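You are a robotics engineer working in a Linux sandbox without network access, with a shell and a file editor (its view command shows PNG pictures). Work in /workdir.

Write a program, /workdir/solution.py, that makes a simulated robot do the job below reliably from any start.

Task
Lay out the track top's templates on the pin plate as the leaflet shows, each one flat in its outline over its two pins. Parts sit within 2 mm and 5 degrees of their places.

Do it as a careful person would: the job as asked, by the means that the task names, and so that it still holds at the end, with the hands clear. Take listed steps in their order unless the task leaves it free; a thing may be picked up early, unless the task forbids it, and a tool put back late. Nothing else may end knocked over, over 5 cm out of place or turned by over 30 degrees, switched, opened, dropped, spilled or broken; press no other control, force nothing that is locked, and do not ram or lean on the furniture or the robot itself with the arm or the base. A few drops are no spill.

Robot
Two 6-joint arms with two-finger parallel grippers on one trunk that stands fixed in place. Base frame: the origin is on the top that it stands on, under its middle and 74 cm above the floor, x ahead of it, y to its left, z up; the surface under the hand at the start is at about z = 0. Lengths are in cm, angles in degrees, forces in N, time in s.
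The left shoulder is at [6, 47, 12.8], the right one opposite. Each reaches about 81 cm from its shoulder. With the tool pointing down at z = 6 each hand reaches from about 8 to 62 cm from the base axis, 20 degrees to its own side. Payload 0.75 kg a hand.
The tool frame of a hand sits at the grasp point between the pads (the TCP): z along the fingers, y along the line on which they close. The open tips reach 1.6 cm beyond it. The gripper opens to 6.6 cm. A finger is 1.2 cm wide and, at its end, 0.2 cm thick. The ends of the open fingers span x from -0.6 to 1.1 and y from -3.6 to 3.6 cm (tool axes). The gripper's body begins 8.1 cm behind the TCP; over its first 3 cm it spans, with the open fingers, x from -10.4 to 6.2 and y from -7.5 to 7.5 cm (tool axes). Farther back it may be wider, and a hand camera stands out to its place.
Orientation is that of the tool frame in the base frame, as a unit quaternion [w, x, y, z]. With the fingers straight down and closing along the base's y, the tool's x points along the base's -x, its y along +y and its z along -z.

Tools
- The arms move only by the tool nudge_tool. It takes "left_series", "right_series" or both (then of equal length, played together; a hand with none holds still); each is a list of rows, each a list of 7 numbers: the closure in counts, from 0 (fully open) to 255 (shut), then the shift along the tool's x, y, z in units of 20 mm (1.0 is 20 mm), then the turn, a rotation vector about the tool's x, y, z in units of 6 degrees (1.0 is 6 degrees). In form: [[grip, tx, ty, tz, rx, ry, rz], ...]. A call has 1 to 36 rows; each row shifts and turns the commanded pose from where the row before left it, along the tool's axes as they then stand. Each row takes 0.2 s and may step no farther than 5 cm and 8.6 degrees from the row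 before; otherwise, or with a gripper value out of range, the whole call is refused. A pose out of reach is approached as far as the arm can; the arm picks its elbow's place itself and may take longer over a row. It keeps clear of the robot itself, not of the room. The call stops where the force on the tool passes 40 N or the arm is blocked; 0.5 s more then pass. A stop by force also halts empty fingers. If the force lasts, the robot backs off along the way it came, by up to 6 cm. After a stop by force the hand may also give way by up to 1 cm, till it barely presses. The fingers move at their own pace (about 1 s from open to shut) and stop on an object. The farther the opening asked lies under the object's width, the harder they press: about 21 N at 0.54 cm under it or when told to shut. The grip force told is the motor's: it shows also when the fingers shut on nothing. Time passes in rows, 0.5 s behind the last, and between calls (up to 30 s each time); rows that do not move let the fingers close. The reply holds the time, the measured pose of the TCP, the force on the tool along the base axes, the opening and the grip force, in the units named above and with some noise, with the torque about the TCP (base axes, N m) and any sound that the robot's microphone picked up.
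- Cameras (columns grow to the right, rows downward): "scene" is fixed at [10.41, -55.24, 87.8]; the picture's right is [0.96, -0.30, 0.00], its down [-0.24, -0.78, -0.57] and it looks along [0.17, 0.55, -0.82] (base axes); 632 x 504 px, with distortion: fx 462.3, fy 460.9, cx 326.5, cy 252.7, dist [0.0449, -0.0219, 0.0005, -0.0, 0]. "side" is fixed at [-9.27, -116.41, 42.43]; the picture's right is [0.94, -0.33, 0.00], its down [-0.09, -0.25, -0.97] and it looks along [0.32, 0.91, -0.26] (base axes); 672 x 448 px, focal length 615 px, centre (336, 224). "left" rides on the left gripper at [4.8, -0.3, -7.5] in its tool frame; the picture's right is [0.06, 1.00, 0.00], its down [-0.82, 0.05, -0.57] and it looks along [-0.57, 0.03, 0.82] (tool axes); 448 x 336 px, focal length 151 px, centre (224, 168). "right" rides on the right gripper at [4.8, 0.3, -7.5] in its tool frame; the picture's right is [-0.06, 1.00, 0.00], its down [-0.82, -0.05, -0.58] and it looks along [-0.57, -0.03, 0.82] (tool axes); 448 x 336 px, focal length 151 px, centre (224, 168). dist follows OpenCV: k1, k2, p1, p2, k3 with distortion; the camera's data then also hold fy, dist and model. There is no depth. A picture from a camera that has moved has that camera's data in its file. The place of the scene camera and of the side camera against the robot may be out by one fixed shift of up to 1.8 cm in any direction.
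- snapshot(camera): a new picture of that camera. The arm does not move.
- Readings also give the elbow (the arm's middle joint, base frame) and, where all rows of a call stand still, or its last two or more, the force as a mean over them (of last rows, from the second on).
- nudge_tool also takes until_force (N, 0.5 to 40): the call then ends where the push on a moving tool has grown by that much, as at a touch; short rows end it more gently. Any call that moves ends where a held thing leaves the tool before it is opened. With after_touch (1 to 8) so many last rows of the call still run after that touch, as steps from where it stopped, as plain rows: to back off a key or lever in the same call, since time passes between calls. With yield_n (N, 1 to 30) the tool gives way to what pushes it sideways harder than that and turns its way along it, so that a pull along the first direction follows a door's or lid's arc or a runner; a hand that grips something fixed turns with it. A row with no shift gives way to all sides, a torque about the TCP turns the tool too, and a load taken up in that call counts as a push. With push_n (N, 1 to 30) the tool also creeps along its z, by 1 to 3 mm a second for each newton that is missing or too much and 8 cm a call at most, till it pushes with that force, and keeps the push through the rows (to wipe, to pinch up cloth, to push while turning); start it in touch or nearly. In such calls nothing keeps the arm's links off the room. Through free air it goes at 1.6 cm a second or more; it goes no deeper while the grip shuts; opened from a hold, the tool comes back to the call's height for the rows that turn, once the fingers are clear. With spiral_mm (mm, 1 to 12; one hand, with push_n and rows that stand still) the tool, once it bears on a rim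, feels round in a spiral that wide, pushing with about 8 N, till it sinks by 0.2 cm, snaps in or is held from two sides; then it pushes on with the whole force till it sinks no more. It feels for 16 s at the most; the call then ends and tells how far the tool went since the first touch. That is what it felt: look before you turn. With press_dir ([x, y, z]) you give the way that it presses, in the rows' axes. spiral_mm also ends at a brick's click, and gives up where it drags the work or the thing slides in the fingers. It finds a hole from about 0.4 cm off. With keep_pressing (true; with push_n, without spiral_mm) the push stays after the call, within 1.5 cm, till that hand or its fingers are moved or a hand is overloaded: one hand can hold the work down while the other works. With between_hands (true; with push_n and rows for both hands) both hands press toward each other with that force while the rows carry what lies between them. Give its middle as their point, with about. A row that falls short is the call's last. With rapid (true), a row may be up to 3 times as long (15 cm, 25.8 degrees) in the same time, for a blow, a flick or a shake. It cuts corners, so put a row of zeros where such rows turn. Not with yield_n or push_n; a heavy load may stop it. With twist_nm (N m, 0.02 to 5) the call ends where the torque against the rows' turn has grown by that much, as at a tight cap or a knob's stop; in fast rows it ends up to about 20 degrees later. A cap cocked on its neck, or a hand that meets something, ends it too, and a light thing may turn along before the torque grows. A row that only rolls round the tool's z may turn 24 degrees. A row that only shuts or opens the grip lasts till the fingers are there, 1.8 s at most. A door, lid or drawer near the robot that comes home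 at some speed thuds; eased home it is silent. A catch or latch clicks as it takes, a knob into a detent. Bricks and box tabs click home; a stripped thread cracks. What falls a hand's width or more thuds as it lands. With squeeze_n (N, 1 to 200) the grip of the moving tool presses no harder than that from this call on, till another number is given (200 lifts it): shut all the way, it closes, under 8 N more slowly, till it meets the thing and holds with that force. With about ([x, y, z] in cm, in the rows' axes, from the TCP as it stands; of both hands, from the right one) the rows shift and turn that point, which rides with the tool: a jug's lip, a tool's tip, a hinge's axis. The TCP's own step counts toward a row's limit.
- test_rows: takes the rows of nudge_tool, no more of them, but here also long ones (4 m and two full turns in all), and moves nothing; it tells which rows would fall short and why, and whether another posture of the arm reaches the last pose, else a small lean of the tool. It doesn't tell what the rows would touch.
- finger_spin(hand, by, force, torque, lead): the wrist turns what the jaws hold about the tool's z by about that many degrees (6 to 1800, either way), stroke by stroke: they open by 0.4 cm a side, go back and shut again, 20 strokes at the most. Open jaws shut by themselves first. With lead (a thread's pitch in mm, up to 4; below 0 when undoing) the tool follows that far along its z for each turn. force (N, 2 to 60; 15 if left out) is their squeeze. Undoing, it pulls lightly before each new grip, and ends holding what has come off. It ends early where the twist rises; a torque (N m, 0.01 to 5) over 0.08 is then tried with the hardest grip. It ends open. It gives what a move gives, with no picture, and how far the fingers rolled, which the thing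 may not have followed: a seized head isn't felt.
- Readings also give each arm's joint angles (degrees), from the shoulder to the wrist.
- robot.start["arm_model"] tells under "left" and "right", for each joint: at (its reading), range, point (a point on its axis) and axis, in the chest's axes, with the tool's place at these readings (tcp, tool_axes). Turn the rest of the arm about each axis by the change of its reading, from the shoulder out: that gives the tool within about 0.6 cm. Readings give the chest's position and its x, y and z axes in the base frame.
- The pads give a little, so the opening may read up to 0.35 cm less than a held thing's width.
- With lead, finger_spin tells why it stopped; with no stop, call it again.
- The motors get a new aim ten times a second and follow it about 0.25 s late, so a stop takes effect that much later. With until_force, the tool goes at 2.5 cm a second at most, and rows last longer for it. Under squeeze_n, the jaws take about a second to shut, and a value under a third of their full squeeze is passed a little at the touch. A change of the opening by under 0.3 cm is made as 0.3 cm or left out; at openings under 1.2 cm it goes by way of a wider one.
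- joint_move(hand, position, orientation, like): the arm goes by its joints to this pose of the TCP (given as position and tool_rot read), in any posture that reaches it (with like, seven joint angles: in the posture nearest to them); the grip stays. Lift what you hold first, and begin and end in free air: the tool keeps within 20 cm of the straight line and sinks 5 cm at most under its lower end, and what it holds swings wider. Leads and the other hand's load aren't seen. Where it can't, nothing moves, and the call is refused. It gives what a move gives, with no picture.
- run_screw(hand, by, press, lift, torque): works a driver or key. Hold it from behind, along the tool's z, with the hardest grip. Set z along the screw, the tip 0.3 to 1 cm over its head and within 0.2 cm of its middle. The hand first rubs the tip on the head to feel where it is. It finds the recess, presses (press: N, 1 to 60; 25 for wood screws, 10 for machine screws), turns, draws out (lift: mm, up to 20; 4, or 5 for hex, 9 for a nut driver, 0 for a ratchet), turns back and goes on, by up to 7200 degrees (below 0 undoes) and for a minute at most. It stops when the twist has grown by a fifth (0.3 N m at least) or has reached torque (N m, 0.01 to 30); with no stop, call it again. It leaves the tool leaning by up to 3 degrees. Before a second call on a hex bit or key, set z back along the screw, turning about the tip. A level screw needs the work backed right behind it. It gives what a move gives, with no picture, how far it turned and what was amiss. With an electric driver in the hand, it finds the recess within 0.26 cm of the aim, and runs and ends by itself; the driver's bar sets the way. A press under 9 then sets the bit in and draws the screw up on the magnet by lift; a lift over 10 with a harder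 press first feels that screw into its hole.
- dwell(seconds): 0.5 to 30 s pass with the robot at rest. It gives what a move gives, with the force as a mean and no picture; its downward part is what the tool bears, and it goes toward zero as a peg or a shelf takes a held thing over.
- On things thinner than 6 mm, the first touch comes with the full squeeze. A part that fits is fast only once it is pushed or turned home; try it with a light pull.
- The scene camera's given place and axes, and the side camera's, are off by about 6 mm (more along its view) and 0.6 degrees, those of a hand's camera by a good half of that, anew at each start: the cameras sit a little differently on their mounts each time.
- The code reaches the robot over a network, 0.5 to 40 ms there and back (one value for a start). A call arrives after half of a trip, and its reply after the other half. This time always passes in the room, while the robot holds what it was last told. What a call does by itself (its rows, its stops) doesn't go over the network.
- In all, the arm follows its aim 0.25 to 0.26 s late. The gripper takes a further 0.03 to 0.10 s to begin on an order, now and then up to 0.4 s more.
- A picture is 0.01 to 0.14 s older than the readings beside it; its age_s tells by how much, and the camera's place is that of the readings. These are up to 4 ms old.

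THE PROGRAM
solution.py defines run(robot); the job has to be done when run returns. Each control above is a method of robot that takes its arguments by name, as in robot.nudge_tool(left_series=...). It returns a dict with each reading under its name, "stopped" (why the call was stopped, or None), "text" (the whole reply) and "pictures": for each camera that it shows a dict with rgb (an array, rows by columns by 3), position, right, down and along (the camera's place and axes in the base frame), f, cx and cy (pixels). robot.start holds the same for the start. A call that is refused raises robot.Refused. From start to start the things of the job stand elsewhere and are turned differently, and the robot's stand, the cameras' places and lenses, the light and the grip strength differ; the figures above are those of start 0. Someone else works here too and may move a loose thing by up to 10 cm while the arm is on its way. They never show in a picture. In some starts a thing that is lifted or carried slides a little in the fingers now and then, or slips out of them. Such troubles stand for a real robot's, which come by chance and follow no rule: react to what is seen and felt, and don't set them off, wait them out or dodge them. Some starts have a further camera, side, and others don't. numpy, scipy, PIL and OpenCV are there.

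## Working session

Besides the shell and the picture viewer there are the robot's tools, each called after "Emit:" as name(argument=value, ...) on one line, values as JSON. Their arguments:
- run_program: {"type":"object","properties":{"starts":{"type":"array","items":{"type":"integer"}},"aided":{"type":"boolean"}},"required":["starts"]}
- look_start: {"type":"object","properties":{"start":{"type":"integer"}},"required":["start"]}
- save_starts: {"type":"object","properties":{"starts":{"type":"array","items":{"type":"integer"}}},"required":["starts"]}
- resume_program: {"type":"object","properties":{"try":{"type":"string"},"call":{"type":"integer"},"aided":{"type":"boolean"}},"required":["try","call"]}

Start 0 reads:
t: 0.0
left_position: [29.73, 19.34, 26.97]
left_tool_rot: [-0.004, 0.001, 1.0, 0.005]
left_force: [-0.7, 0.7, -0.7]
left_ft_torque: [0.02, 0.01, -0.01]
left_gripper_width: 6.59
left_finger_force: 0.1
left_joint angles: [49.4, 2.0, 0.0, 79.6, 0.0, 99.1, 49.3]
left_elbow: [10.61, 41.72, 42.61]
right_position: [34.7, -7.03, 22.03]
right_tool_rot: [-0.004, 0.0, 1.0, -0.006]
right_force: [-0.2, -0.2, 0.2]
right_ft_torque: [-0.06, 0.03, 0.03]
right_gripper_width: 6.59
right_finger_force: 0.0
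right_joint angles: [54.3, 29.9, 0.0, 48.2, 0.0, 102.7, 54.3]
right_elbow: [17.72, -30.6, 35.81]
chest position: [0.01, 0.0, 12.78]
chest axes: [[1.0, -0.0002, 0.0], [0.0002, 1.0, 0.0], [0.0, 0.0, 1.0]]
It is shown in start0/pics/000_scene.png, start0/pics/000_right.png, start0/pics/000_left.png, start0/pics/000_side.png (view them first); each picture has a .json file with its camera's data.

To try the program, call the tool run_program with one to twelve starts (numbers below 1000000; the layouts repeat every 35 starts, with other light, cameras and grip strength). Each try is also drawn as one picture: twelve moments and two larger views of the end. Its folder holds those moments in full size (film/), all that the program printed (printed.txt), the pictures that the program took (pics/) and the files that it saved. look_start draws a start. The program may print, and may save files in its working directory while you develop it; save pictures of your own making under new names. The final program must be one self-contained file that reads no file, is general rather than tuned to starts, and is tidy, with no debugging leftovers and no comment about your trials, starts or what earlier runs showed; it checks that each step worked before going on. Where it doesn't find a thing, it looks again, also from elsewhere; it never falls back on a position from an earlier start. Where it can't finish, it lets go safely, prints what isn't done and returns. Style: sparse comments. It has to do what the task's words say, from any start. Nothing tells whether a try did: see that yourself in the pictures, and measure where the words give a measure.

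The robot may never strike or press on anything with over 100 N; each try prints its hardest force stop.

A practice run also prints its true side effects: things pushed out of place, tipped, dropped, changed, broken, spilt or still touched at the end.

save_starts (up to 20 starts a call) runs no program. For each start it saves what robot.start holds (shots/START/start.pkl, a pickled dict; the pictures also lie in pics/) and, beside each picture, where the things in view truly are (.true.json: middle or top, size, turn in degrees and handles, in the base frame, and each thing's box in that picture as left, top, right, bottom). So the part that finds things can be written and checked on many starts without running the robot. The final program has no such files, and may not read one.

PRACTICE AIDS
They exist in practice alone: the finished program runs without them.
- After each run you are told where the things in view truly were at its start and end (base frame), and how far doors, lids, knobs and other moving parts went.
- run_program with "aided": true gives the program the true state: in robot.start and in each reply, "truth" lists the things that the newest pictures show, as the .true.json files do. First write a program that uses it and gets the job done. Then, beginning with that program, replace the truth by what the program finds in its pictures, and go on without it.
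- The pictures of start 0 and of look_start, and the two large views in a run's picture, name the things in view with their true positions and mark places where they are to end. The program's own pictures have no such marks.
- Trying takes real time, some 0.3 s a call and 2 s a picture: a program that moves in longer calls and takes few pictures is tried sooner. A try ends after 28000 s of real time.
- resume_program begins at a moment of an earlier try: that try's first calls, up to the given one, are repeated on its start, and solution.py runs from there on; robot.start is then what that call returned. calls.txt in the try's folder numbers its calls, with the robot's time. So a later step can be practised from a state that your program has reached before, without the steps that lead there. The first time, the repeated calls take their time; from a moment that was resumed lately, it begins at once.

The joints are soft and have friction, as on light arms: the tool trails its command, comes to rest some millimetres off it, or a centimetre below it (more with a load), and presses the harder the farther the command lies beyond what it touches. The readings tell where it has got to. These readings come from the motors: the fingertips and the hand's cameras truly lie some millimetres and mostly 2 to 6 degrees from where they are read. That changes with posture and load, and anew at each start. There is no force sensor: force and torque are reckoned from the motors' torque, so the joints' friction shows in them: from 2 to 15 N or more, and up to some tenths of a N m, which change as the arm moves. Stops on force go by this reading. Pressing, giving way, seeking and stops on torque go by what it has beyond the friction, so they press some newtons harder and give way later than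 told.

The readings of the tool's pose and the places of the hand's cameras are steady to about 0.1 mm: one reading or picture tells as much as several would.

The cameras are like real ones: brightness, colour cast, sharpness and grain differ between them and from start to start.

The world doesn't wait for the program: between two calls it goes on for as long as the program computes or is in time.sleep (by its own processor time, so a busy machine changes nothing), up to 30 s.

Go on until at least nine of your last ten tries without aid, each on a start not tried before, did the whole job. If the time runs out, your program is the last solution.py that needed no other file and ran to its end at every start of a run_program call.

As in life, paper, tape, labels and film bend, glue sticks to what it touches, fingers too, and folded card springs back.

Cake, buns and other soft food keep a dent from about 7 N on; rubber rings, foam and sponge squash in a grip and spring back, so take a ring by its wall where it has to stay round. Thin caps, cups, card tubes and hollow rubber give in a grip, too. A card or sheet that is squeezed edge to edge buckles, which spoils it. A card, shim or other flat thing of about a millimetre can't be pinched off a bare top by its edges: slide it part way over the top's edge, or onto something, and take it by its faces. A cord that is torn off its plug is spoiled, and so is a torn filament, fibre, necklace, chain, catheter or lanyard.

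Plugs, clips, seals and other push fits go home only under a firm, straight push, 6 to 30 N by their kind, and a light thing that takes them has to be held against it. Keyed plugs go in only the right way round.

```bash
cd /workdir; ls -laR . | head -50; cat start0/pics/*.json; nproc; python3 -c "import cv2, scipy, numpy; print(cv2.__version__, scipy.__version__, numpy.__version__)"
```

```text
.:
total 16
drwxr-xr-x  4 agent agent 4096 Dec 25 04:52 .
drwxr-xr-x 22 root  root  4096 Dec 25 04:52 ..
drwxr-xr-x  2 agent agent 4096 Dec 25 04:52 pics
drwxr-xr-x  3 agent agent 4096 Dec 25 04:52 start0

./pics:
total 8
drwxr-xr-x 2 agent agent 4096 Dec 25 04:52 .
drwxr-xr-x 4 agent agent 4096 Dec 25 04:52 ..

./start0:
total 12
drwxr-xr-x 3 agent agent 4096 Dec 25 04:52 .
drwxr-xr-x 4 agent agent 4096 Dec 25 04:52 ..
drwxr-xr-x 2 agent agent 4096 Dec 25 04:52 pics

./start0/pics:
total 1336
drwxr-xr-x 2 agent agent   4096 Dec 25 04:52 .
drwxr-xr-x 3 agent agent   4096 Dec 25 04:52 ..
-rw-r--r-- 1 agent agent    194 Jan  1  1970 000_left.json
-rw-r--r-- 1 agent agent 220915 Jan  1  1970 000_left.png
-rw-r--r-- 1 agent agent    194 Jan  1  1970 000_right.json
-rw-r--r-- 1 agent agent 208409 Jan  1  1970 000_right.png
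-rw-r--r-- 1 agent agent    271 Jan  1  1970 000_scene.json
-rw-r--r-- 1 agent agent 479808 Jan  1  1970 000_scene.png
-rw-r--r-- 1 agent agent    197 Jan  1  1970 000_side.json
-rw-r--r-- 1 agent agent 426806 Jan  1  1970 000_side.png
{"position": [25.0, 18.96, 34.44], "right": [-0.0587, 0.9982, 0.0095], "down": [0.8202, 0.0429, 0.5704], "along": [0.5689, 0.0413, -0.8214], "f": 151.4, "cx": 224.0, "cy": 168.0, "age_s": 0.041}{"position": [29.98, -6.62, 29.5], "right": [0.06, 0.9981, -0.0131], "down": [0.8209, -0.0419, 0.5696], "along": [0.5679, -0.0449, -0.8219], "f": 151.4, "cx": 224.0, "cy": 168.0, "age_s": 0.046}{"position": [10.41, -55.24, 87.8], "right": [0.9553, -0.2956, 0.0], "down": [-0.2423, -0.7832, -0.5727], "along": [0.1693, 0.5471, -0.8198], "f": 462.3, "cx": 326.5, "cy": 252.7, "fy": 460.9, "dist": [0.0449, -0.0219, 0.0005, -0.0, 0], "model": "radial", "age_s": 0.064}{"position": [-9.27, -116.41, 42.43], "right": [0.9444, -0.3287, 0.0], "down": [-0.0858, -0.2465, -0.9653], "along": [0.3173, 0.9117, -0.2611], "f": 615.4, "cx": 336.0, "cy": 224.0, "age_s": 0.044}2
4.12.0 1.16.1 2.3.5
```

View /workdir/start0/pics/000_scene.png

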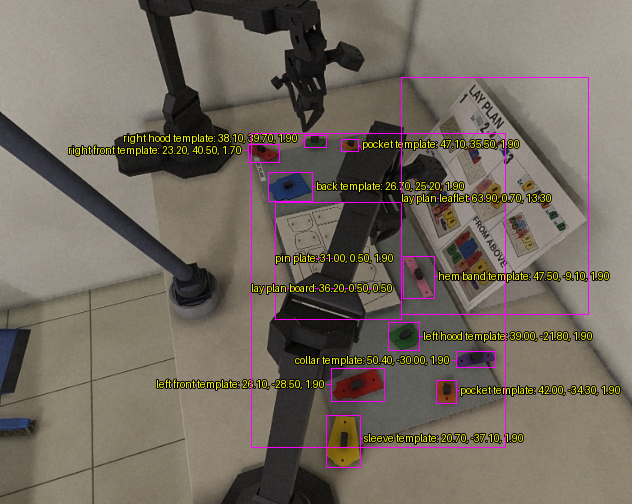

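View /workdir/start0/pics/000_right.png

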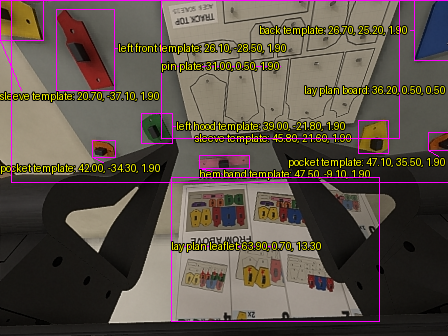

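View /workdir/start0/pics/000_left.png

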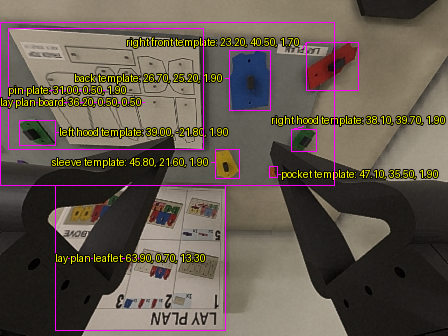

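View /workdir/start0/pics/000_side.png

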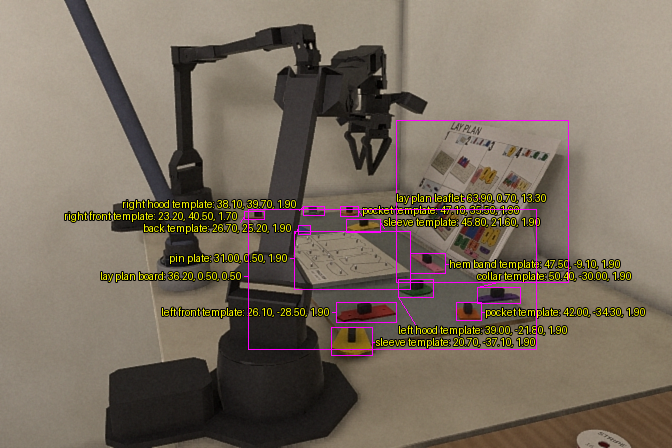

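Emit:
save_starts(starts=[0,1,2,3,4,5,6,7,8,9,10,11,12,13,14,15,16,17,18,19])

```text
shots/0: start.pkl, pics/000_scene.true.json, pics/000_right.true.json, pics/000_left.true.json, pics/000_side.true.json
shots/1: start.pkl, pics/000_scene.true.json, pics/000_right.true.json, pics/000_left.true.json, pics/000_side.true.json
shots/2: start.pkl, pics/000_scene.true.json, pics/000_right.true.json, pics/000_left.true.json, pics/000_side.true.json
shots/3: start.pkl, pics/000_scene.true.json, pics/000_right.true.json, pics/000_left.true.json, pics/000_side.true.json
shots/4: start.pkl, pics/000_scene.true.json, pics/000_right.true.json, pics/000_left.true.json, pics/000_side.true.json
shots/5: start.pkl, pics/000_scene.true.json, pics/000_right.true.json, pics/000_left.true.json, pics/000_side.true.json
shots/6: start.pkl, pics/000_scene.true.json, pics/000_right.true.json, pics/000_left.true.json, pics/000_side.true.json
shots/7: start.pkl, pics/000_scene.true.json, pics/000_right.true.json, pics/000_left.true.json, pics/000_side.true.json
shots/8: start.pkl, pics/000_scene.true.json, pics/000_right.true.json, pics/000_left.true.json, pics/000_side.true.json
shots/9: start.pkl, pics/000_scene.true.json, pics/000_right.true.json, pics/000_left.true.json, pics/000_side.true.json
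shots/10: start.pkl, pics/000_scene.true.json, pics/000_right.true.json, pics/000_left.true.json, pics/000_side.true.json
shots/11: start.pkl, pics/000_scene.true.json, pics/000_right.true.json, pics/000_left.true.json, pics/000_side.true.json
shots/12: start.pkl, pics/000_scene.true.json, pics/000_right.true.json, pics/000_left.true.json, pics/000_side.true.json
shots/13: start.pkl, pics/000_scene.true.json, pics/000_right.true.json, pics/000_left.true.json, pics/000_side.true.json
shots/14: start.pkl, pics/000_scene.true.json, pics/000_right.true.json, pics/000_left.true.json, pics/000_side.true.json
shots/15: start.pkl, pics/000_scene.true.json, pics/000_right.true.json, pics/000_left.true.json, pics/000_side.true.json
shots/16: start.pkl, pics/000_scene.true.json, pics/000_right.true.json, pics/000_left.true.json, pics/000_side.true.json
shots/17: start.pkl, pics/000_scene.true.json, pics/000_right.true.json, pics/000_left.true.json, pics/000_side.true.json
shots/18: start.pkl, pics/000_scene.true.json, pics/000_right.true.json, pics/000_left.true.json, pics/000_side.true.json
shots/19: start.pkl, pics/000_scene.true.json, pics/000_right.true.json, pics/000_left.true.json, pics/000_side.true.json
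```

Emit:
save_starts(starts=[20,21,22,23,24,25,26,27,28,29,30,31,32,33,34])

```text
shots/20: start.pkl, pics/000_scene.true.json, pics/000_right.true.json, pics/000_left.true.json, pics/000_side.true.json
shots/21: start.pkl, pics/000_scene.true.json, pics/000_right.true.json, pics/000_left.true.json, pics/000_side.true.json
shots/22: start.pkl, pics/000_scene.true.json, pics/000_right.true.json, pics/000_left.true.json, pics/000_side.true.json
shots/23: start.pkl, pics/000_scene.true.json, pics/000_right.true.json, pics/000_left.true.json, pics/000_side.true.json
shots/24: start.pkl, pics/000_scene.true.json, pics/000_right.true.json, pics/000_left.true.json, pics/000_side.true.json
shots/25: start.pkl, pics/000_scene.true.json, pics/000_right.true.json, pics/000_left.true.json, pics/000_side.true.json
shots/26: start.pkl, pics/000_scene.true.json, pics/000_right.true.json, pics/000_left.true.json, pics/000_side.true.json
shots/27: start.pkl, pics/000_scene.true.json, pics/000_right.true.json, pics/000_left.true.json, pics/000_side.true.json
shots/28: start.pkl, pics/000_scene.true.json, pics/000_right.true.json, pics/000_left.true.json, pics/000_side.true.json
shots/29: start.pkl, pics/000_scene.true.json, pics/000_right.true.json, pics/000_left.true.json, pics/000_side.true.json
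shots/30: start.pkl, pics/000_scene.true.json, pics/000_right.true.json, pics/000_left.true.json, pics/000_side.true.json
shots/31: start.pkl, pics/000_scene.true.json, pics/000_right.true.json, pics/000_left.true.json, pics/000_side.true.json
shots/32: start.pkl, pics/000_scene.true.json, pics/000_right.true.json, pics/000_left.true.json, pics/000_side.true.json
shots/33: start.pkl, pics/000_scene.true.json, pics/000_right.true.json, pics/000_left.true.json, pics/000_side.true.json
shots/34: start.pkl, pics/000_scene.true.json, pics/000_right.true.json, pics/000_left.true.json, pics/000_side.true.json
```

```bash
cd /workdir; ls -la shots/0 shots/0/pics; cat shots/0/pics/000_scene.true.json; echo; python3 -c "
import pickle
d=pickle.load(open('shots/0/start.pkl','rb'))
for k,v in d.items():
    if k=='pictures':
        for c,p in v.items(): print(c,{a:(b if a!='rgb' else b.shape) for a,b in p.items()})
    else: print(k,':',v)
"
```

```text
shots/0:
total 2716
drwxr-xr-x  3 agent agent    4096 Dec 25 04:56 .
drwxr-xr-x 37 agent agent    4096 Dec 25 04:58 ..
drwxr-xr-x  2 agent agent    4096 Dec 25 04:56 pics
-rw-r--r--  1 agent agent 2767062 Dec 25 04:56 start.pkl

shots/0/pics:
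total 1348
drwxr-xr-x 2 agent agent   4096 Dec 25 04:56 .
drwxr-xr-x 3 agent agent   4096 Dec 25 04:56 ..
-rw-r--r-- 1 agent agent    194 Jan  1  1970 000_left.json
-rw-r--r-- 1 agent agent 216803 Jan  1  1970 000_left.png
-rw-r--r-- 1 agent agent   2169 Jan  1  1970 000_left.true.json
-rw-r--r-- 1 agent agent    194 Jan  1  1970 000_right.json
-rw-r--r-- 1 agent agent 199010 Jan  1  1970 000_right.png
-rw-r--r-- 1 agent agent   2220 Jan  1  1970 000_right.true.json
-rw-r--r-- 1 agent agent    271 Jan  1  1970 000_scene.json
-rw-r--r-- 1 agent agent 486396 Jan  1  1970 000_scene.png
-rw-r--r-- 1 agent agent   2296 Jan  1  1970 000_scene.true.json
-rw-r--r-- 1 agent agent    197 Jan  1  1970 000_side.json
-rw-r--r-- 1 agent agent 432271 Jan  1  1970 000_side.png
-rw-r--r-- 1 agent agent   2326 Jan  1  1970 000_side.true.json
{"time_s": 0.0, "things": [{"name": "back template", "centre": [26.7, 25.2, 1.9], "size": [7.6, 9.6, 2.0], "yaw": 99.0, "tilt": 0, "foot_top_z": [0.9, 2.9], "box": [268, 172, 312, 201]}, {"name": "left front template", "centre": [26.1, -28.5, 1.9], "size": [4.0, 9.6, 2.0], "yaw": 93.0, "tilt": 0, "foot_top_z": [0.9, 2.9], "box": [331, 368, 384, 401]}, {"name": "right front template", "centre": [23.2, 40.5, 1.7], "size": [4.0, 9.6, 2.0], "yaw": 31.0, "tilt": 10, "foot_top_z": [-0.2, 3.6], "box": [248, 144, 279, 162]}, {"name": "sleeve template", "centre": [45.8, 21.6, 1.9], "size": [6.0, 8.4, 2.0], "yaw": -72.0, "tilt": 0, "foot_top_z": [0.9, 2.9]}, {"name": "sleeve template", "centre": [20.7, -37.1, 1.9], "size": [6.0, 8.4, 2.0], "yaw": 158.0, "tilt": 0, "foot_top_z": [0.9, 2.9], "box": [326, 415, 360, 467]}, {"name": "left hood template", "centre": [39.0, -21.8, 1.9], "size": [4.6, 5.7, 2.0], "yaw": -80.0, "tilt": 0, "foot_top_z": [0.9, 2.9], "box":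 [388, 322, 419, 350]}, {"name": "right hood template", "centre": [38.1, 39.7, 1.9], "size": [4.6, 5.7, 2.0], "yaw": 64.0, "tilt": 16, "foot_top_z": [0.0, 3.8], "box": [304, 135, 326, 147]}, {"name": "pocket template", "centre": [47.1, 35.5, 1.9], "size": [3.4, 4.0, 2.0], "yaw": 33.0, "tilt": 0, "foot_top_z": [0.9, 2.9], "box": [341, 139, 358, 151]}, {"name": "pocket template", "centre": [42.0, -34.3, 1.9], "size": [3.4, 4.0, 2.0], "yaw": 162.0, "tilt": 0, "foot_top_z": [0.9, 2.9], "box": [436, 380, 456, 403]}, {"name": "collar template", "centre": [50.4, -30.0, 1.9], "size": [2.3, 7.6, 2.0], "yaw": 85.0, "tilt": 0, "foot_top_z": [0.9, 2.9], "box": [456, 351, 495, 367]}, {"name": "hem band template", "centre": [47.5, -9.1, 1.9], "size": [2.2, 11.0, 2.0], "yaw": 1.0, "tilt": 0, "foot_top_z": [0.9, 2.9], "box": [403, 256, 434, 298]}, {"name": "pin plate", "centre": [31.0, 0.5, 1.9], "size": [30.4, 20.0, 2.0], "yaw": -90.0, "tilt": 0, "foot_top_z": [0.9, 2.9], "box": [275, 202, 401, 319]}, {"name": "lay plan board", "centre": [36.2, 0.5, 0.5], "size": [78.0, 32.0, 0.9], "yaw": -90.0, "tilt": 0, "foot_top_z": [0.0, 0.9], "box": [251, 133, 505, 447]}, {"name": "lay plan leaflet", "centre": [63.9, 0.7, 13.3], "size": [42.0, 19.3, 26.5], "yaw": -91.0, "tilt": 0, "foot_top_z": [0.0, 26.5], "box": [401, 77, 588, 314]}]}
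stopped : None
text : t: 0.0
left_position: [29.73, 19.34, 26.97]
left_tool_rot: [-0.004, 0.001, 1.0, 0.005]
left_force: [-0.7, 0.7, -0.7]
left_ft_torque: [0.02, 0.01, -0.01]
left_gripper_width: 6.59
left_finger_force: 0.1
left_joint angles: [49.4, 2.0, 0.0, 79.6, 0.0, 99.1, 49.3]
left_elbow: [10.61, 41.72, 42.61]
right_position: [34.7, -7.03, 22.03]
right_tool_rot: [-0.004, 0.0, 1.0, -0.006]
right_force: [-0.2, -0.2, 0.2]
right_ft_torque: [-0.06, 0.03, 0.03]
right_gripper_width: 6.59
right_finger_force: 0.0
right_joint angles: [54.3, 29.9, 0.0, 48.2, 0.0, 102.7, 54.3]
right_elbow: [17.72, -30.6, 35.81]
chest position: [0.01, 0.0, 12.78]
chest axes: [[1.0, -0.0002, 0.0], [0.0002, 1.0, 0.0], [0.0, 0.0, 1.0]]
t : 0.0
left_position : [29.73, 19.34, 26.97]
left_tool_rot : [-0.004, 0.001, 1.0, 0.005]
left_force : [-0.7, 0.7, -0.7]
left_ft_torque : [0.02, 0.01, -0.01]
left_gripper_width : 6.59
left_finger_force : 0.1
left_joint angles : [49.4, 2.0, 0.0, 79.6, 0.0, 99.1, 49.3]
left_elbow : [10.61, 41.72, 42.61]
right_position : [34.7, -7.03, 22.03]
right_tool_rot : [-0.004, 0.0, 1.0, -0.006]
right_force : [-0.2, -0.2, 0.2]
right_ft_torque : [-0.06, 0.03, 0.03]
right_gripper_width : 6.59
right_finger_force : 0.0
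right_joint angles : [54.3, 29.9, 0.0, 48.2, 0.0, 102.7, 54.3]
right_elbow : [17.72, -30.6, 35.81]
chest position : [0.01, 0.0, 12.78]
chest axes : [[1.0, -0.0002, 0.0], [0.0002, 1.0, 0.0], [0.0, 0.0, 1.0]]
scene {'position': array([ 10.41, -55.24,  87.8 ]), 'right': array([ 0.9553, -0.2956,  0.    ]), 'down': array([-0.2423, -0.7832, -0.5727]), 'along': array([ 0.1693,  0.5471, -0.8198]), 'f': 462.3, 'cx': 326.5, 'cy': 252.7, 'fy': 460.9, 'dist': array([ 0.0449, -0.0219,  0.0005, -0.    ,  0.    ]), 'model': 'radial', 'age_s': 0.064, 'rgb': (504, 632, 3)}
right {'position': array([29.98, -6.62, 29.5 ]), 'right': array([ 0.06  ,  0.9981, -0.0131]), 'down': array([ 0.8209, -0.0419,  0.5696]), 'along': array([ 0.5679, -0.0449, -0.8219]), 'f': 151.4, 'cx': 224.0, 'cy': 168.0, 'age_s': 0.046, 'rgb': (336, 448, 3)}
left {'position': array([25.  , 18.96, 34.44]), 'right': array([-0.0587,  0.9982,  0.0095]), 'down': array([0.8202, 0.0429, 0.5704]), 'along': array([ 0.5689,  0.0413, -0.8214]), 'f': 151.4, 'cx': 224.0, 'cy': 168.0, 'age_s': 0.041, 'rgb': (336, 448, 3)}
side {'position': array([  -9.27, -116.41,   42.43]), 'right': array([ 0.9444, -0.3287,  0.    ]), 'down': array([-0.0858, -0.2465, -0.9653]), 'along': array([ 0.3173,  0.9117, -0.2611]), 'f': 615.4, 'cx': 336.0, 'cy': 224.0, 'age_s': 0.044, 'rgb': (448, 672, 3)}
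arm_model : {'left': {'at': [49.41, 2.0, 0.0, 79.64, -0.02, 99.08, 49.31], 'range': [[-175.0, 175.0], [-104.0, 70.0], [0.0, 0.0], [2.0, 178.0], [-175.0, 175.0], [-105.0, 126.0], [-175.0, 175.0]], 'point': [[6.0, 47.0, -4.8], [6.0, 47.0, 0.0], [6.0, 47.0, 0.0], [10.55, 41.68, 29.78], [23.43, 26.66, 32.68], [29.87, 19.15, 34.14], [29.78, 19.25, 23.66]], 'axis': [[0.0, 0.0, -1.0], [0.7594, 0.6507, 0.0], [0.0, 0.0, 0.0], [0.7594, 0.6507, 0.0], [-0.6438, 0.7513, -0.1453], [0.7593, 0.6507, 0.0003], [0.008, -0.0098, 0.9999]], 'slides': [False, False, False, False, False, False, False], 'tcp': [29.72, 19.34, 14.16], 'tool_axes': [[-1.0, 0.0008, 0.0072], [0.0009, 1.0, 0.0098], [-0.0072, 0.0098, -0.9999]]}, 'right': {'at': [54.32, 29.95, 0.0, 48.18, 0.03, 102.72, 54.28], 'range': [[-175.0, 175.0], [-104.0, 70.0], [0.0, 0.0], [2.0, 178.0], [-175.0, 175.0], [-105.0, 126.0], [-175.0, 175.0]], 'point': [[6.0, -47.0, -4.8], [6.0, -47.0, 0.0], [6.0, -47.0, 0.0], [17.75, -30.64, 23.02], [29.16, -14.75, 27.14], [34.87, -6.8, 29.2], [34.78, -6.92, 18.72]], 'axis': [[0.0, 0.0, 1.0], [-0.8123, 0.5833, 0.0], [0.0, 0.0, 0.0], [-0.8123, 0.5833, 0.0], [0.5708, 0.7949, 0.2058], [-0.8123, 0.5832, 0.0005], [-0.009, -0.0116, -0.9999]], 'slides': [False, False, False, False, False, False, False], 'tcp': [34.7, -7.03, 9.23], 'tool_axes': [[-1.0, 0.0, 0.0082], [-0.0001, 0.9999, -0.0116], [-0.0082, -0.0116, -0.9999]]}}
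```

```bash
cd /workdir; mkdir -p v; cat > up.py <<'E'
import sys,cv2
def up(p,o,s=3,box=None):
    im=cv2.imread(p)
    if box: im=im[box[1]:box[3],box[0]:box[2]]
    cv2.imwrite(o,cv2.resize(im,None,fx=s,fy=s,interpolation=cv2.INTER_CUBIC))
if __name__=='__main__':
    a=sys.argv
    up(a[1],a[2],float(a[3]),[int(x) for x in a[4:8]] if len(a)>4 else None)
E
python3 up.py shots/0/pics/000_right.png v/a.png 3; python3 up.py shots/0/pics/000_left.png v/b.png 3;  python3 up.py shots/0/pics/000_scene.png v/c.png 3.5 230 60 600 480
```

```text
(no output)
```

View /workdir/v/a.png

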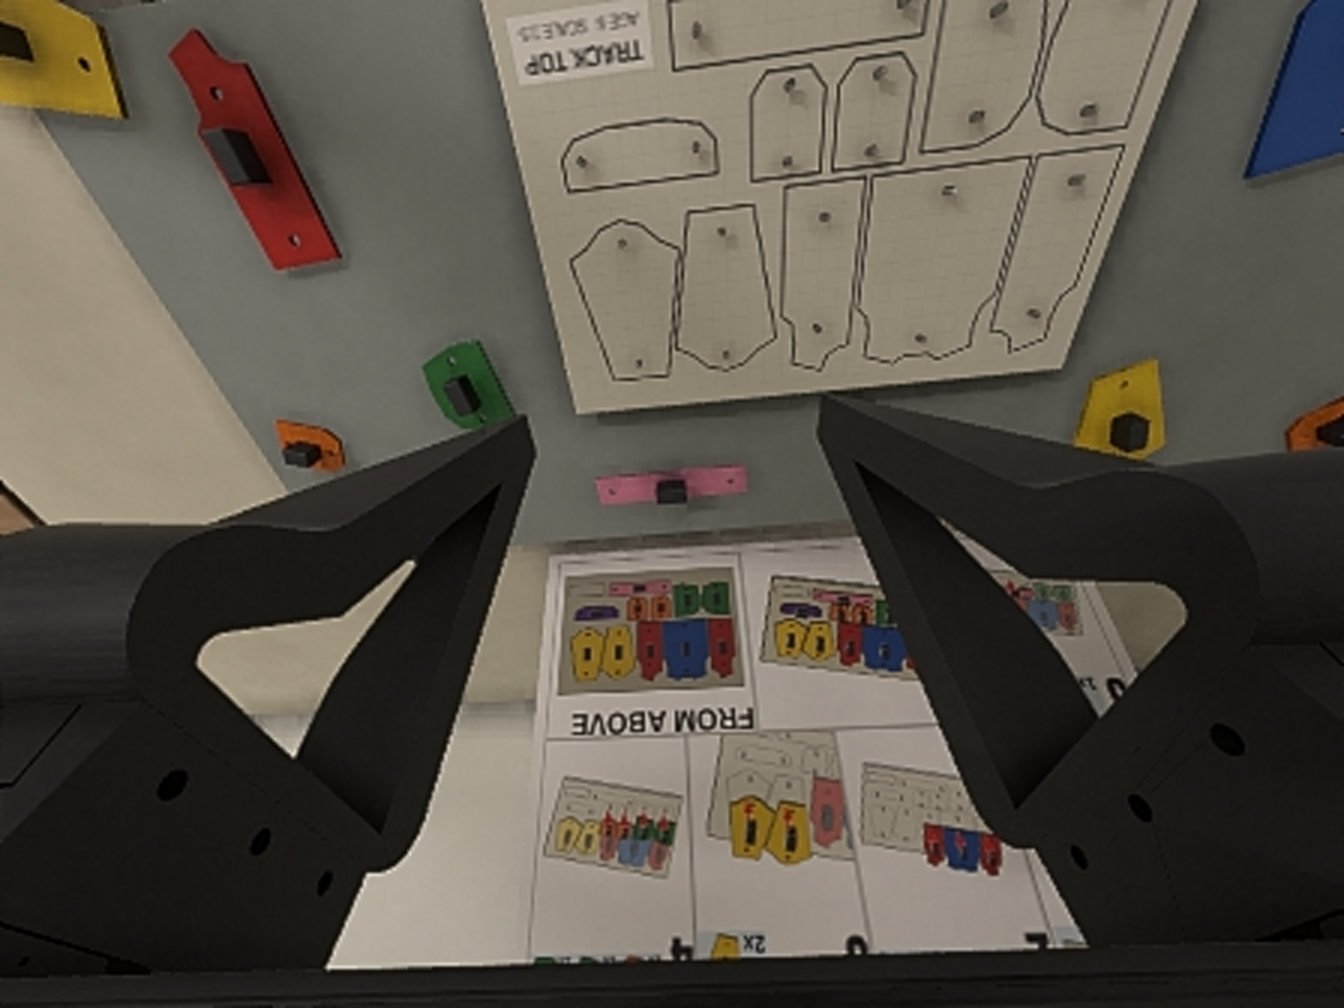

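View /workdir/v/b.png

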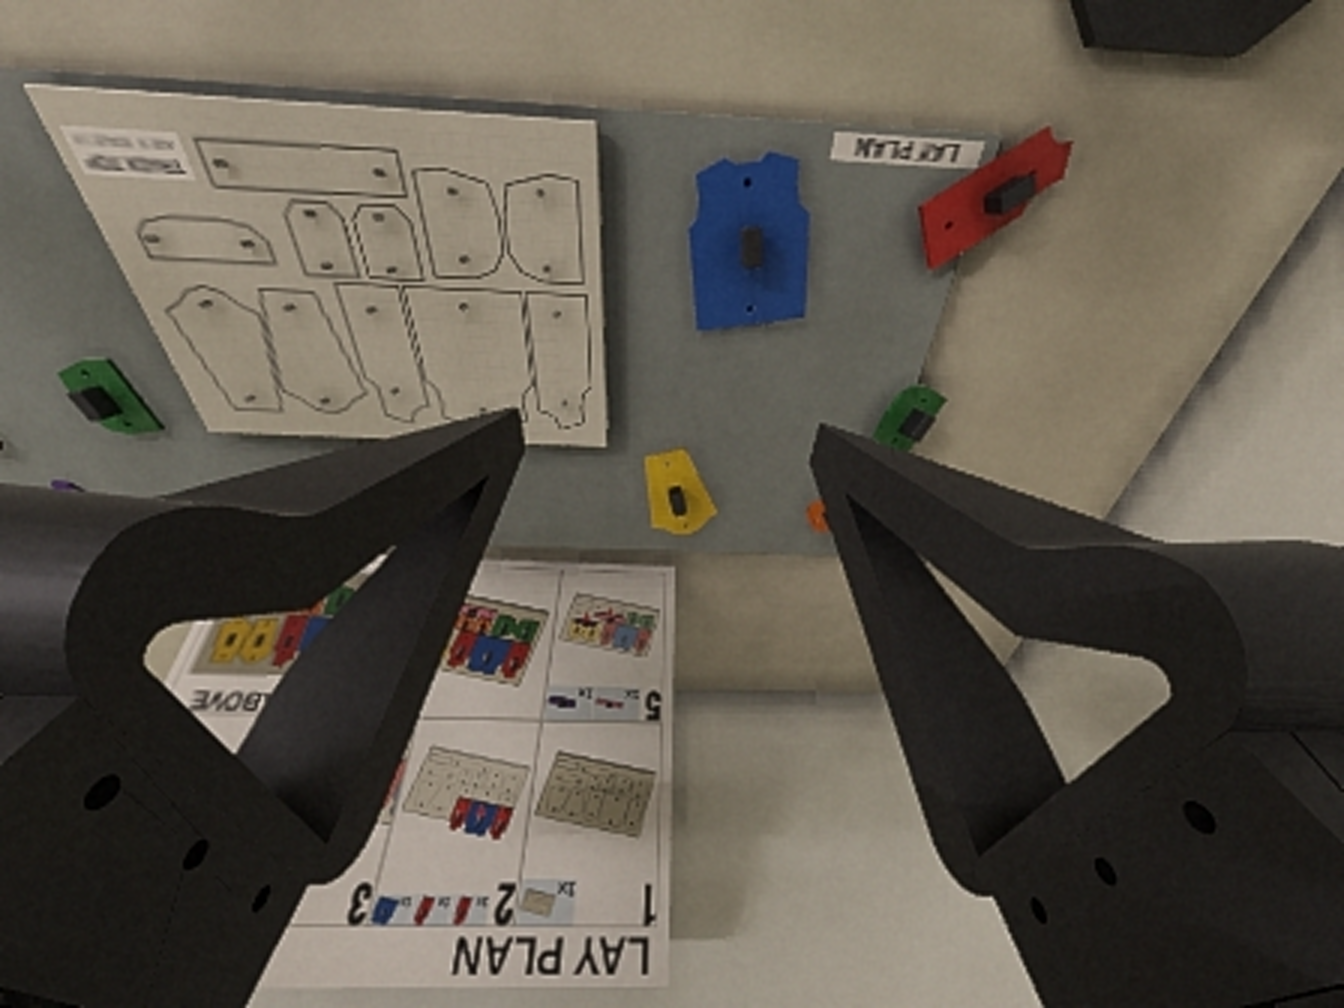

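View /workdir/v/c.png

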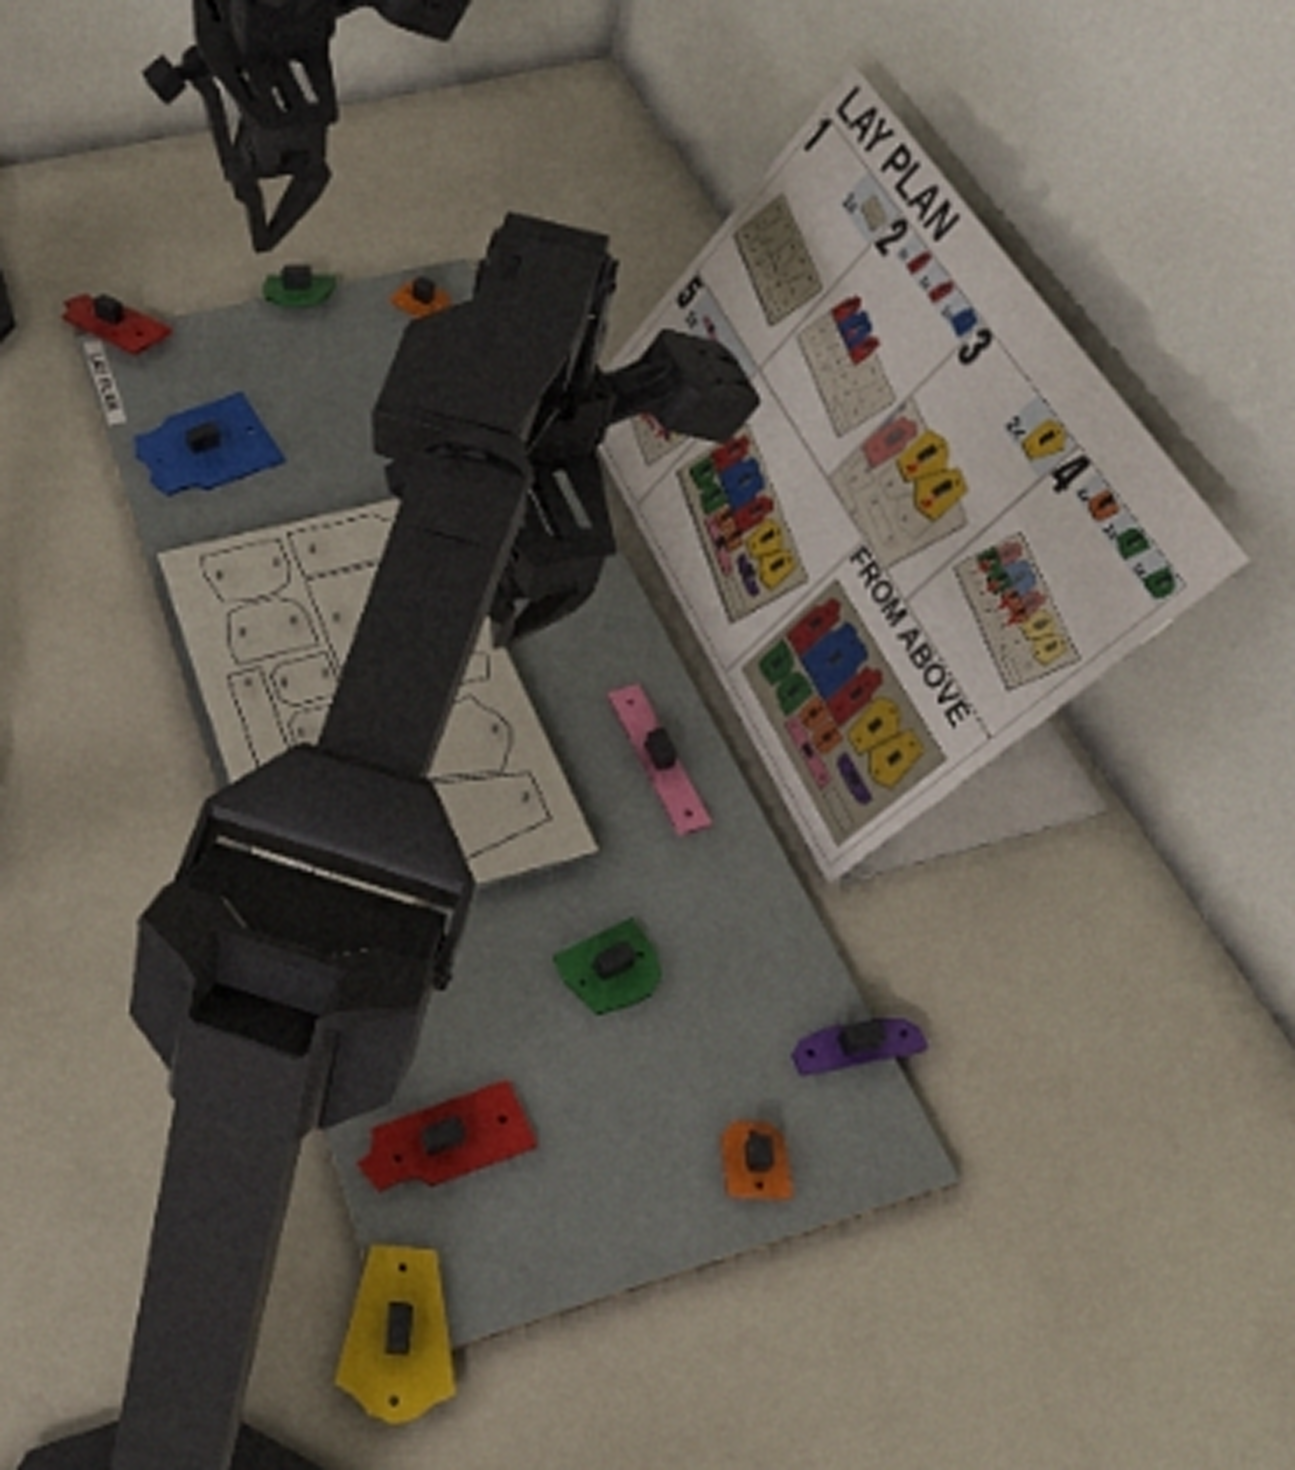

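```bash
cd /workdir; python3 -c "
import cv2,numpy as np
for g in range(2):
    ims=[cv2.imread(f'shots/{i}/pics/000_scene.png') for i in range(1+g*9,10+g*9)]
    ims=[cv2.resize(i,(632,504)) for i in ims]
    cv2.imwrite(f'v/m{g}.png',np.vstack([np.hstack(ims[r*3:r*3+3]) for r in range(3)]))
import json,glob
for i in range(35):
    T={}
    for f in glob.glob(f'shots/{i}/pics/*.true.json'):
        for t in json.load(open(f))['things']: T[(t['name'],tuple(t['centre']))]=t
    s=''
    for k,t in sorted(T.items()):
        if 'template' not in t['name']: s+=' | %s %s %s %s'%(t['name'][-7:],t['centre'],t['yaw'],t['size'] if i<3 else '')
    print(i,len(T),len(glob.glob(f'shots/{i}/pics/*.true.json')),s)
"
```

```text
0 14 4  | n board [36.2, 0.5, 0.5] -90.0 [78.0, 32.0, 0.9] | leaflet [63.9, 0.7, 13.3] -91.0 [42.0, 19.3, 26.5] | n plate [31.0, 0.5, 1.9] -90.0 [30.4, 20.0, 2.0]
1 14 4  | n board [36.2, 0.5, 0.5] -90.0 [78.0, 32.0, 0.9] | leaflet [64.6, 3.7, 13.3] -89.0 [42.0, 19.3, 26.5] | n plate [31.0, 0.5, 1.9] -90.0 [30.4, 20.0, 2.0]
2 14 4  | n board [36.2, 0.5, 0.5] -90.0 [78.0, 32.0, 0.9] | leaflet [63.7, 0.5, 13.3] -90.0 [42.0, 19.3, 26.5] | n plate [31.0, 0.5, 1.9] -90.0 [30.4, 20.0, 2.0]
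3 14 4  | n board [36.2, 0.5, 0.5] -90.0  | leaflet [64.6, -0.6, 13.3] -88.0  | n plate [31.0, 0.5, 1.9] -90.0 
4 14 4  | n board [36.2, 0.5, 0.5] -90.0  | leaflet [63.7, 0.5, 13.3] -90.0  | n plate [31.0, 0.5, 1.9] -90.0 
5 14 4  | n board [36.2, 0.5, 0.5] -90.0  | leaflet [63.7, 0.5, 13.3] -90.0  | n plate [31.0, 0.5, 1.9] -90.0 
6 14 4  | n board [36.2, 0.5, 0.5] -90.0  | leaflet [63.7, 0.5, 13.3] -90.0  | n plate [31.0, 0.5, 1.9] -90.0 
7 14 4  | n board [36.2, 0.5, 0.5] -90.0  | leaflet [63.7, 0.5, 13.3] -90.0  | n plate [31.0, 0.5, 1.9] -90.0 
8 14 4  | n board [36.2, 0.5, 0.5] -90.0  | leaflet [63.7, 0.5, 13.3] -90.0  | n plate [31.0, 0.5, 1.9] -90.0 
9 14 4  | n board [36.2, 0.5, 0.5] -90.0  | leaflet [63.9, 3.4, 13.3] -89.0  | n plate [31.0, 0.5, 1.9] -90.0 
10 14 4  | n board [36.2, 0.5, 0.5] -90.0  | leaflet [63.7, 0.5, 13.3] -90.0  | n plate [31.0, 0.5, 1.9] -90.0 
11 14 4  | n board [31.2, 0.5, 0.5] -90.0  | leaflet [58.7, 0.5, 13.3] -90.0  | n plate [26.0, 0.5, 1.9] -90.0 
12 14 4  | n board [36.2, 0.5, 0.5] -90.0  | leaflet [64.2, 2.3, 13.3] -89.0  | n plate [31.0, 0.5, 1.9] -90.0 
13 14 4  | n board [36.2, 0.5, 0.5] -90.0  | leaflet [63.7, 0.5, 13.3] -90.0  | n plate [31.0, 0.5, 1.9] -90.0 
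14 14 4  | n board [36.2, 0.5, 0.5] -90.0  | leaflet [64.4, 2.6, 13.3] -90.0  | n plate [31.0, 0.5, 1.9] -90.0 
15 14 4  | n board [36.2, 0.5, 0.5] -90.0  | leaflet [64.5, 12.6, 13.3] -91.0  | n plate [31.0, 0.5, 1.9] -90.0 
16 14 4  | n board [36.2, 0.5, 0.5] -90.0  | leaflet [63.7, 0.5, 13.3] -90.0  | n plate [31.0, 0.5, 1.9] -90.0 
17 14 4  | n board [36.2, 0.5, 0.5] -90.0  | leaflet [64.2, 1.9, 13.3] -88.0  | n plate [31.0, 0.5, 1.9] -90.0 
18 14 4  | n board [36.2, 0.5, 0.5] -90.0  | leaflet [64.4, 0.8, 13.3] -91.0  | n plate [31.0, 0.5, 1.9] -90.0 
19 14 4  | n board [36.2, 0.5, 0.5] -90.0  | leaflet [64.9, 2.6, 13.3] -91.0  | n plate [31.0, 0.5, 1.9] -90.0 
20 14 4  | n board [36.2, 0.5, 0.5] -90.0  | leaflet [64.9, 0.7, 13.3] -90.0  | n plate [31.0, 0.5, 1.9] -90.0 
21 14 4  | n board [36.2, 0.5, 0.5] -90.0  | leaflet [64.2, -3.2, 13.3] -89.0  | n plate [31.0, 0.5, 1.9] -90.0 
22 14 4  | n board [36.2, 0.5, 0.5] -90.0  | leaflet [63.7, 0.5, 13.3] -90.0  | n plate [31.0, 0.5, 1.9] -90.0 
23 14 4  | n board [31.2, 0.5, 0.5] -90.0  | leaflet [59.8, -4.2, 13.3] -90.0  | n plate [26.0, 0.5, 1.9] -90.0 
24 14 4  | n board [31.2, 0.5, 0.5] -90.0  | leaflet [59.3, 1.3, 13.3] -90.0  | n plate [26.0, 0.5, 1.9] -90.0 
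25 14 4  | n board [36.2, 0.5, 0.5] -90.0  | leaflet [64.2, 0.9, 13.3] -89.0  | n plate [31.0, 0.5, 1.9] -90.0 
26 14 4  | n board [31.2, 0.5, 0.5] -90.0  | leaflet [59.0, -1.7, 13.3] -91.0  | n plate [26.0, 0.5, 1.9] -90.0 
27 14 4  | n board [36.2, 0.5, 0.5] -90.0  | leaflet [63.7, 0.5, 13.3] -90.0  | n plate [31.0, 0.5, 1.9] -90.0 
28 14 4  | n board [36.2, 0.5, 0.5] -90.0  | leaflet [64.7, -11.5, 13.3] -91.0  | n plate [31.0, 0.5, 1.9] -90.0 
29 14 4  | n board [36.2, 0.5, 0.5] -90.0  | leaflet [63.7, 0.5, 13.3] -90.0  | n plate [31.0, 0.5, 1.9] -90.0 
30 14 4  | n board [36.2, 0.5, 0.5] -90.0  | leaflet [63.7, 0.5, 13.3] -90.0  | n plate [31.0, 0.5, 1.9] -90.0 
31 14 4  | n board [31.2, 0.5, 0.5] -90.0  | leaflet [59.4, 2.9, 13.3] -91.0  | n plate [26.0, 0.5, 1.9] -90.0 
32 14 4  | n board [36.2, 5.5, 0.5] -90.0  | leaflet [63.7, 5.5, 13.3] -90.0  | n plate [31.0, 5.5, 1.9] -90.0 
33 14 4  | n board [36.2, 0.5, 0.5] -90.0  | leaflet [63.7, 0.5, 13.3] -90.0  | n plate [31.0, 0.5, 1.9] -90.0 
34 14 4  | n board [36.2, 0.5, 0.5] -90.0  | leaflet [64.7, 3.0, 13.3] -91.0  | n plate [31.0, 0.5, 1.9] -90.0 
```

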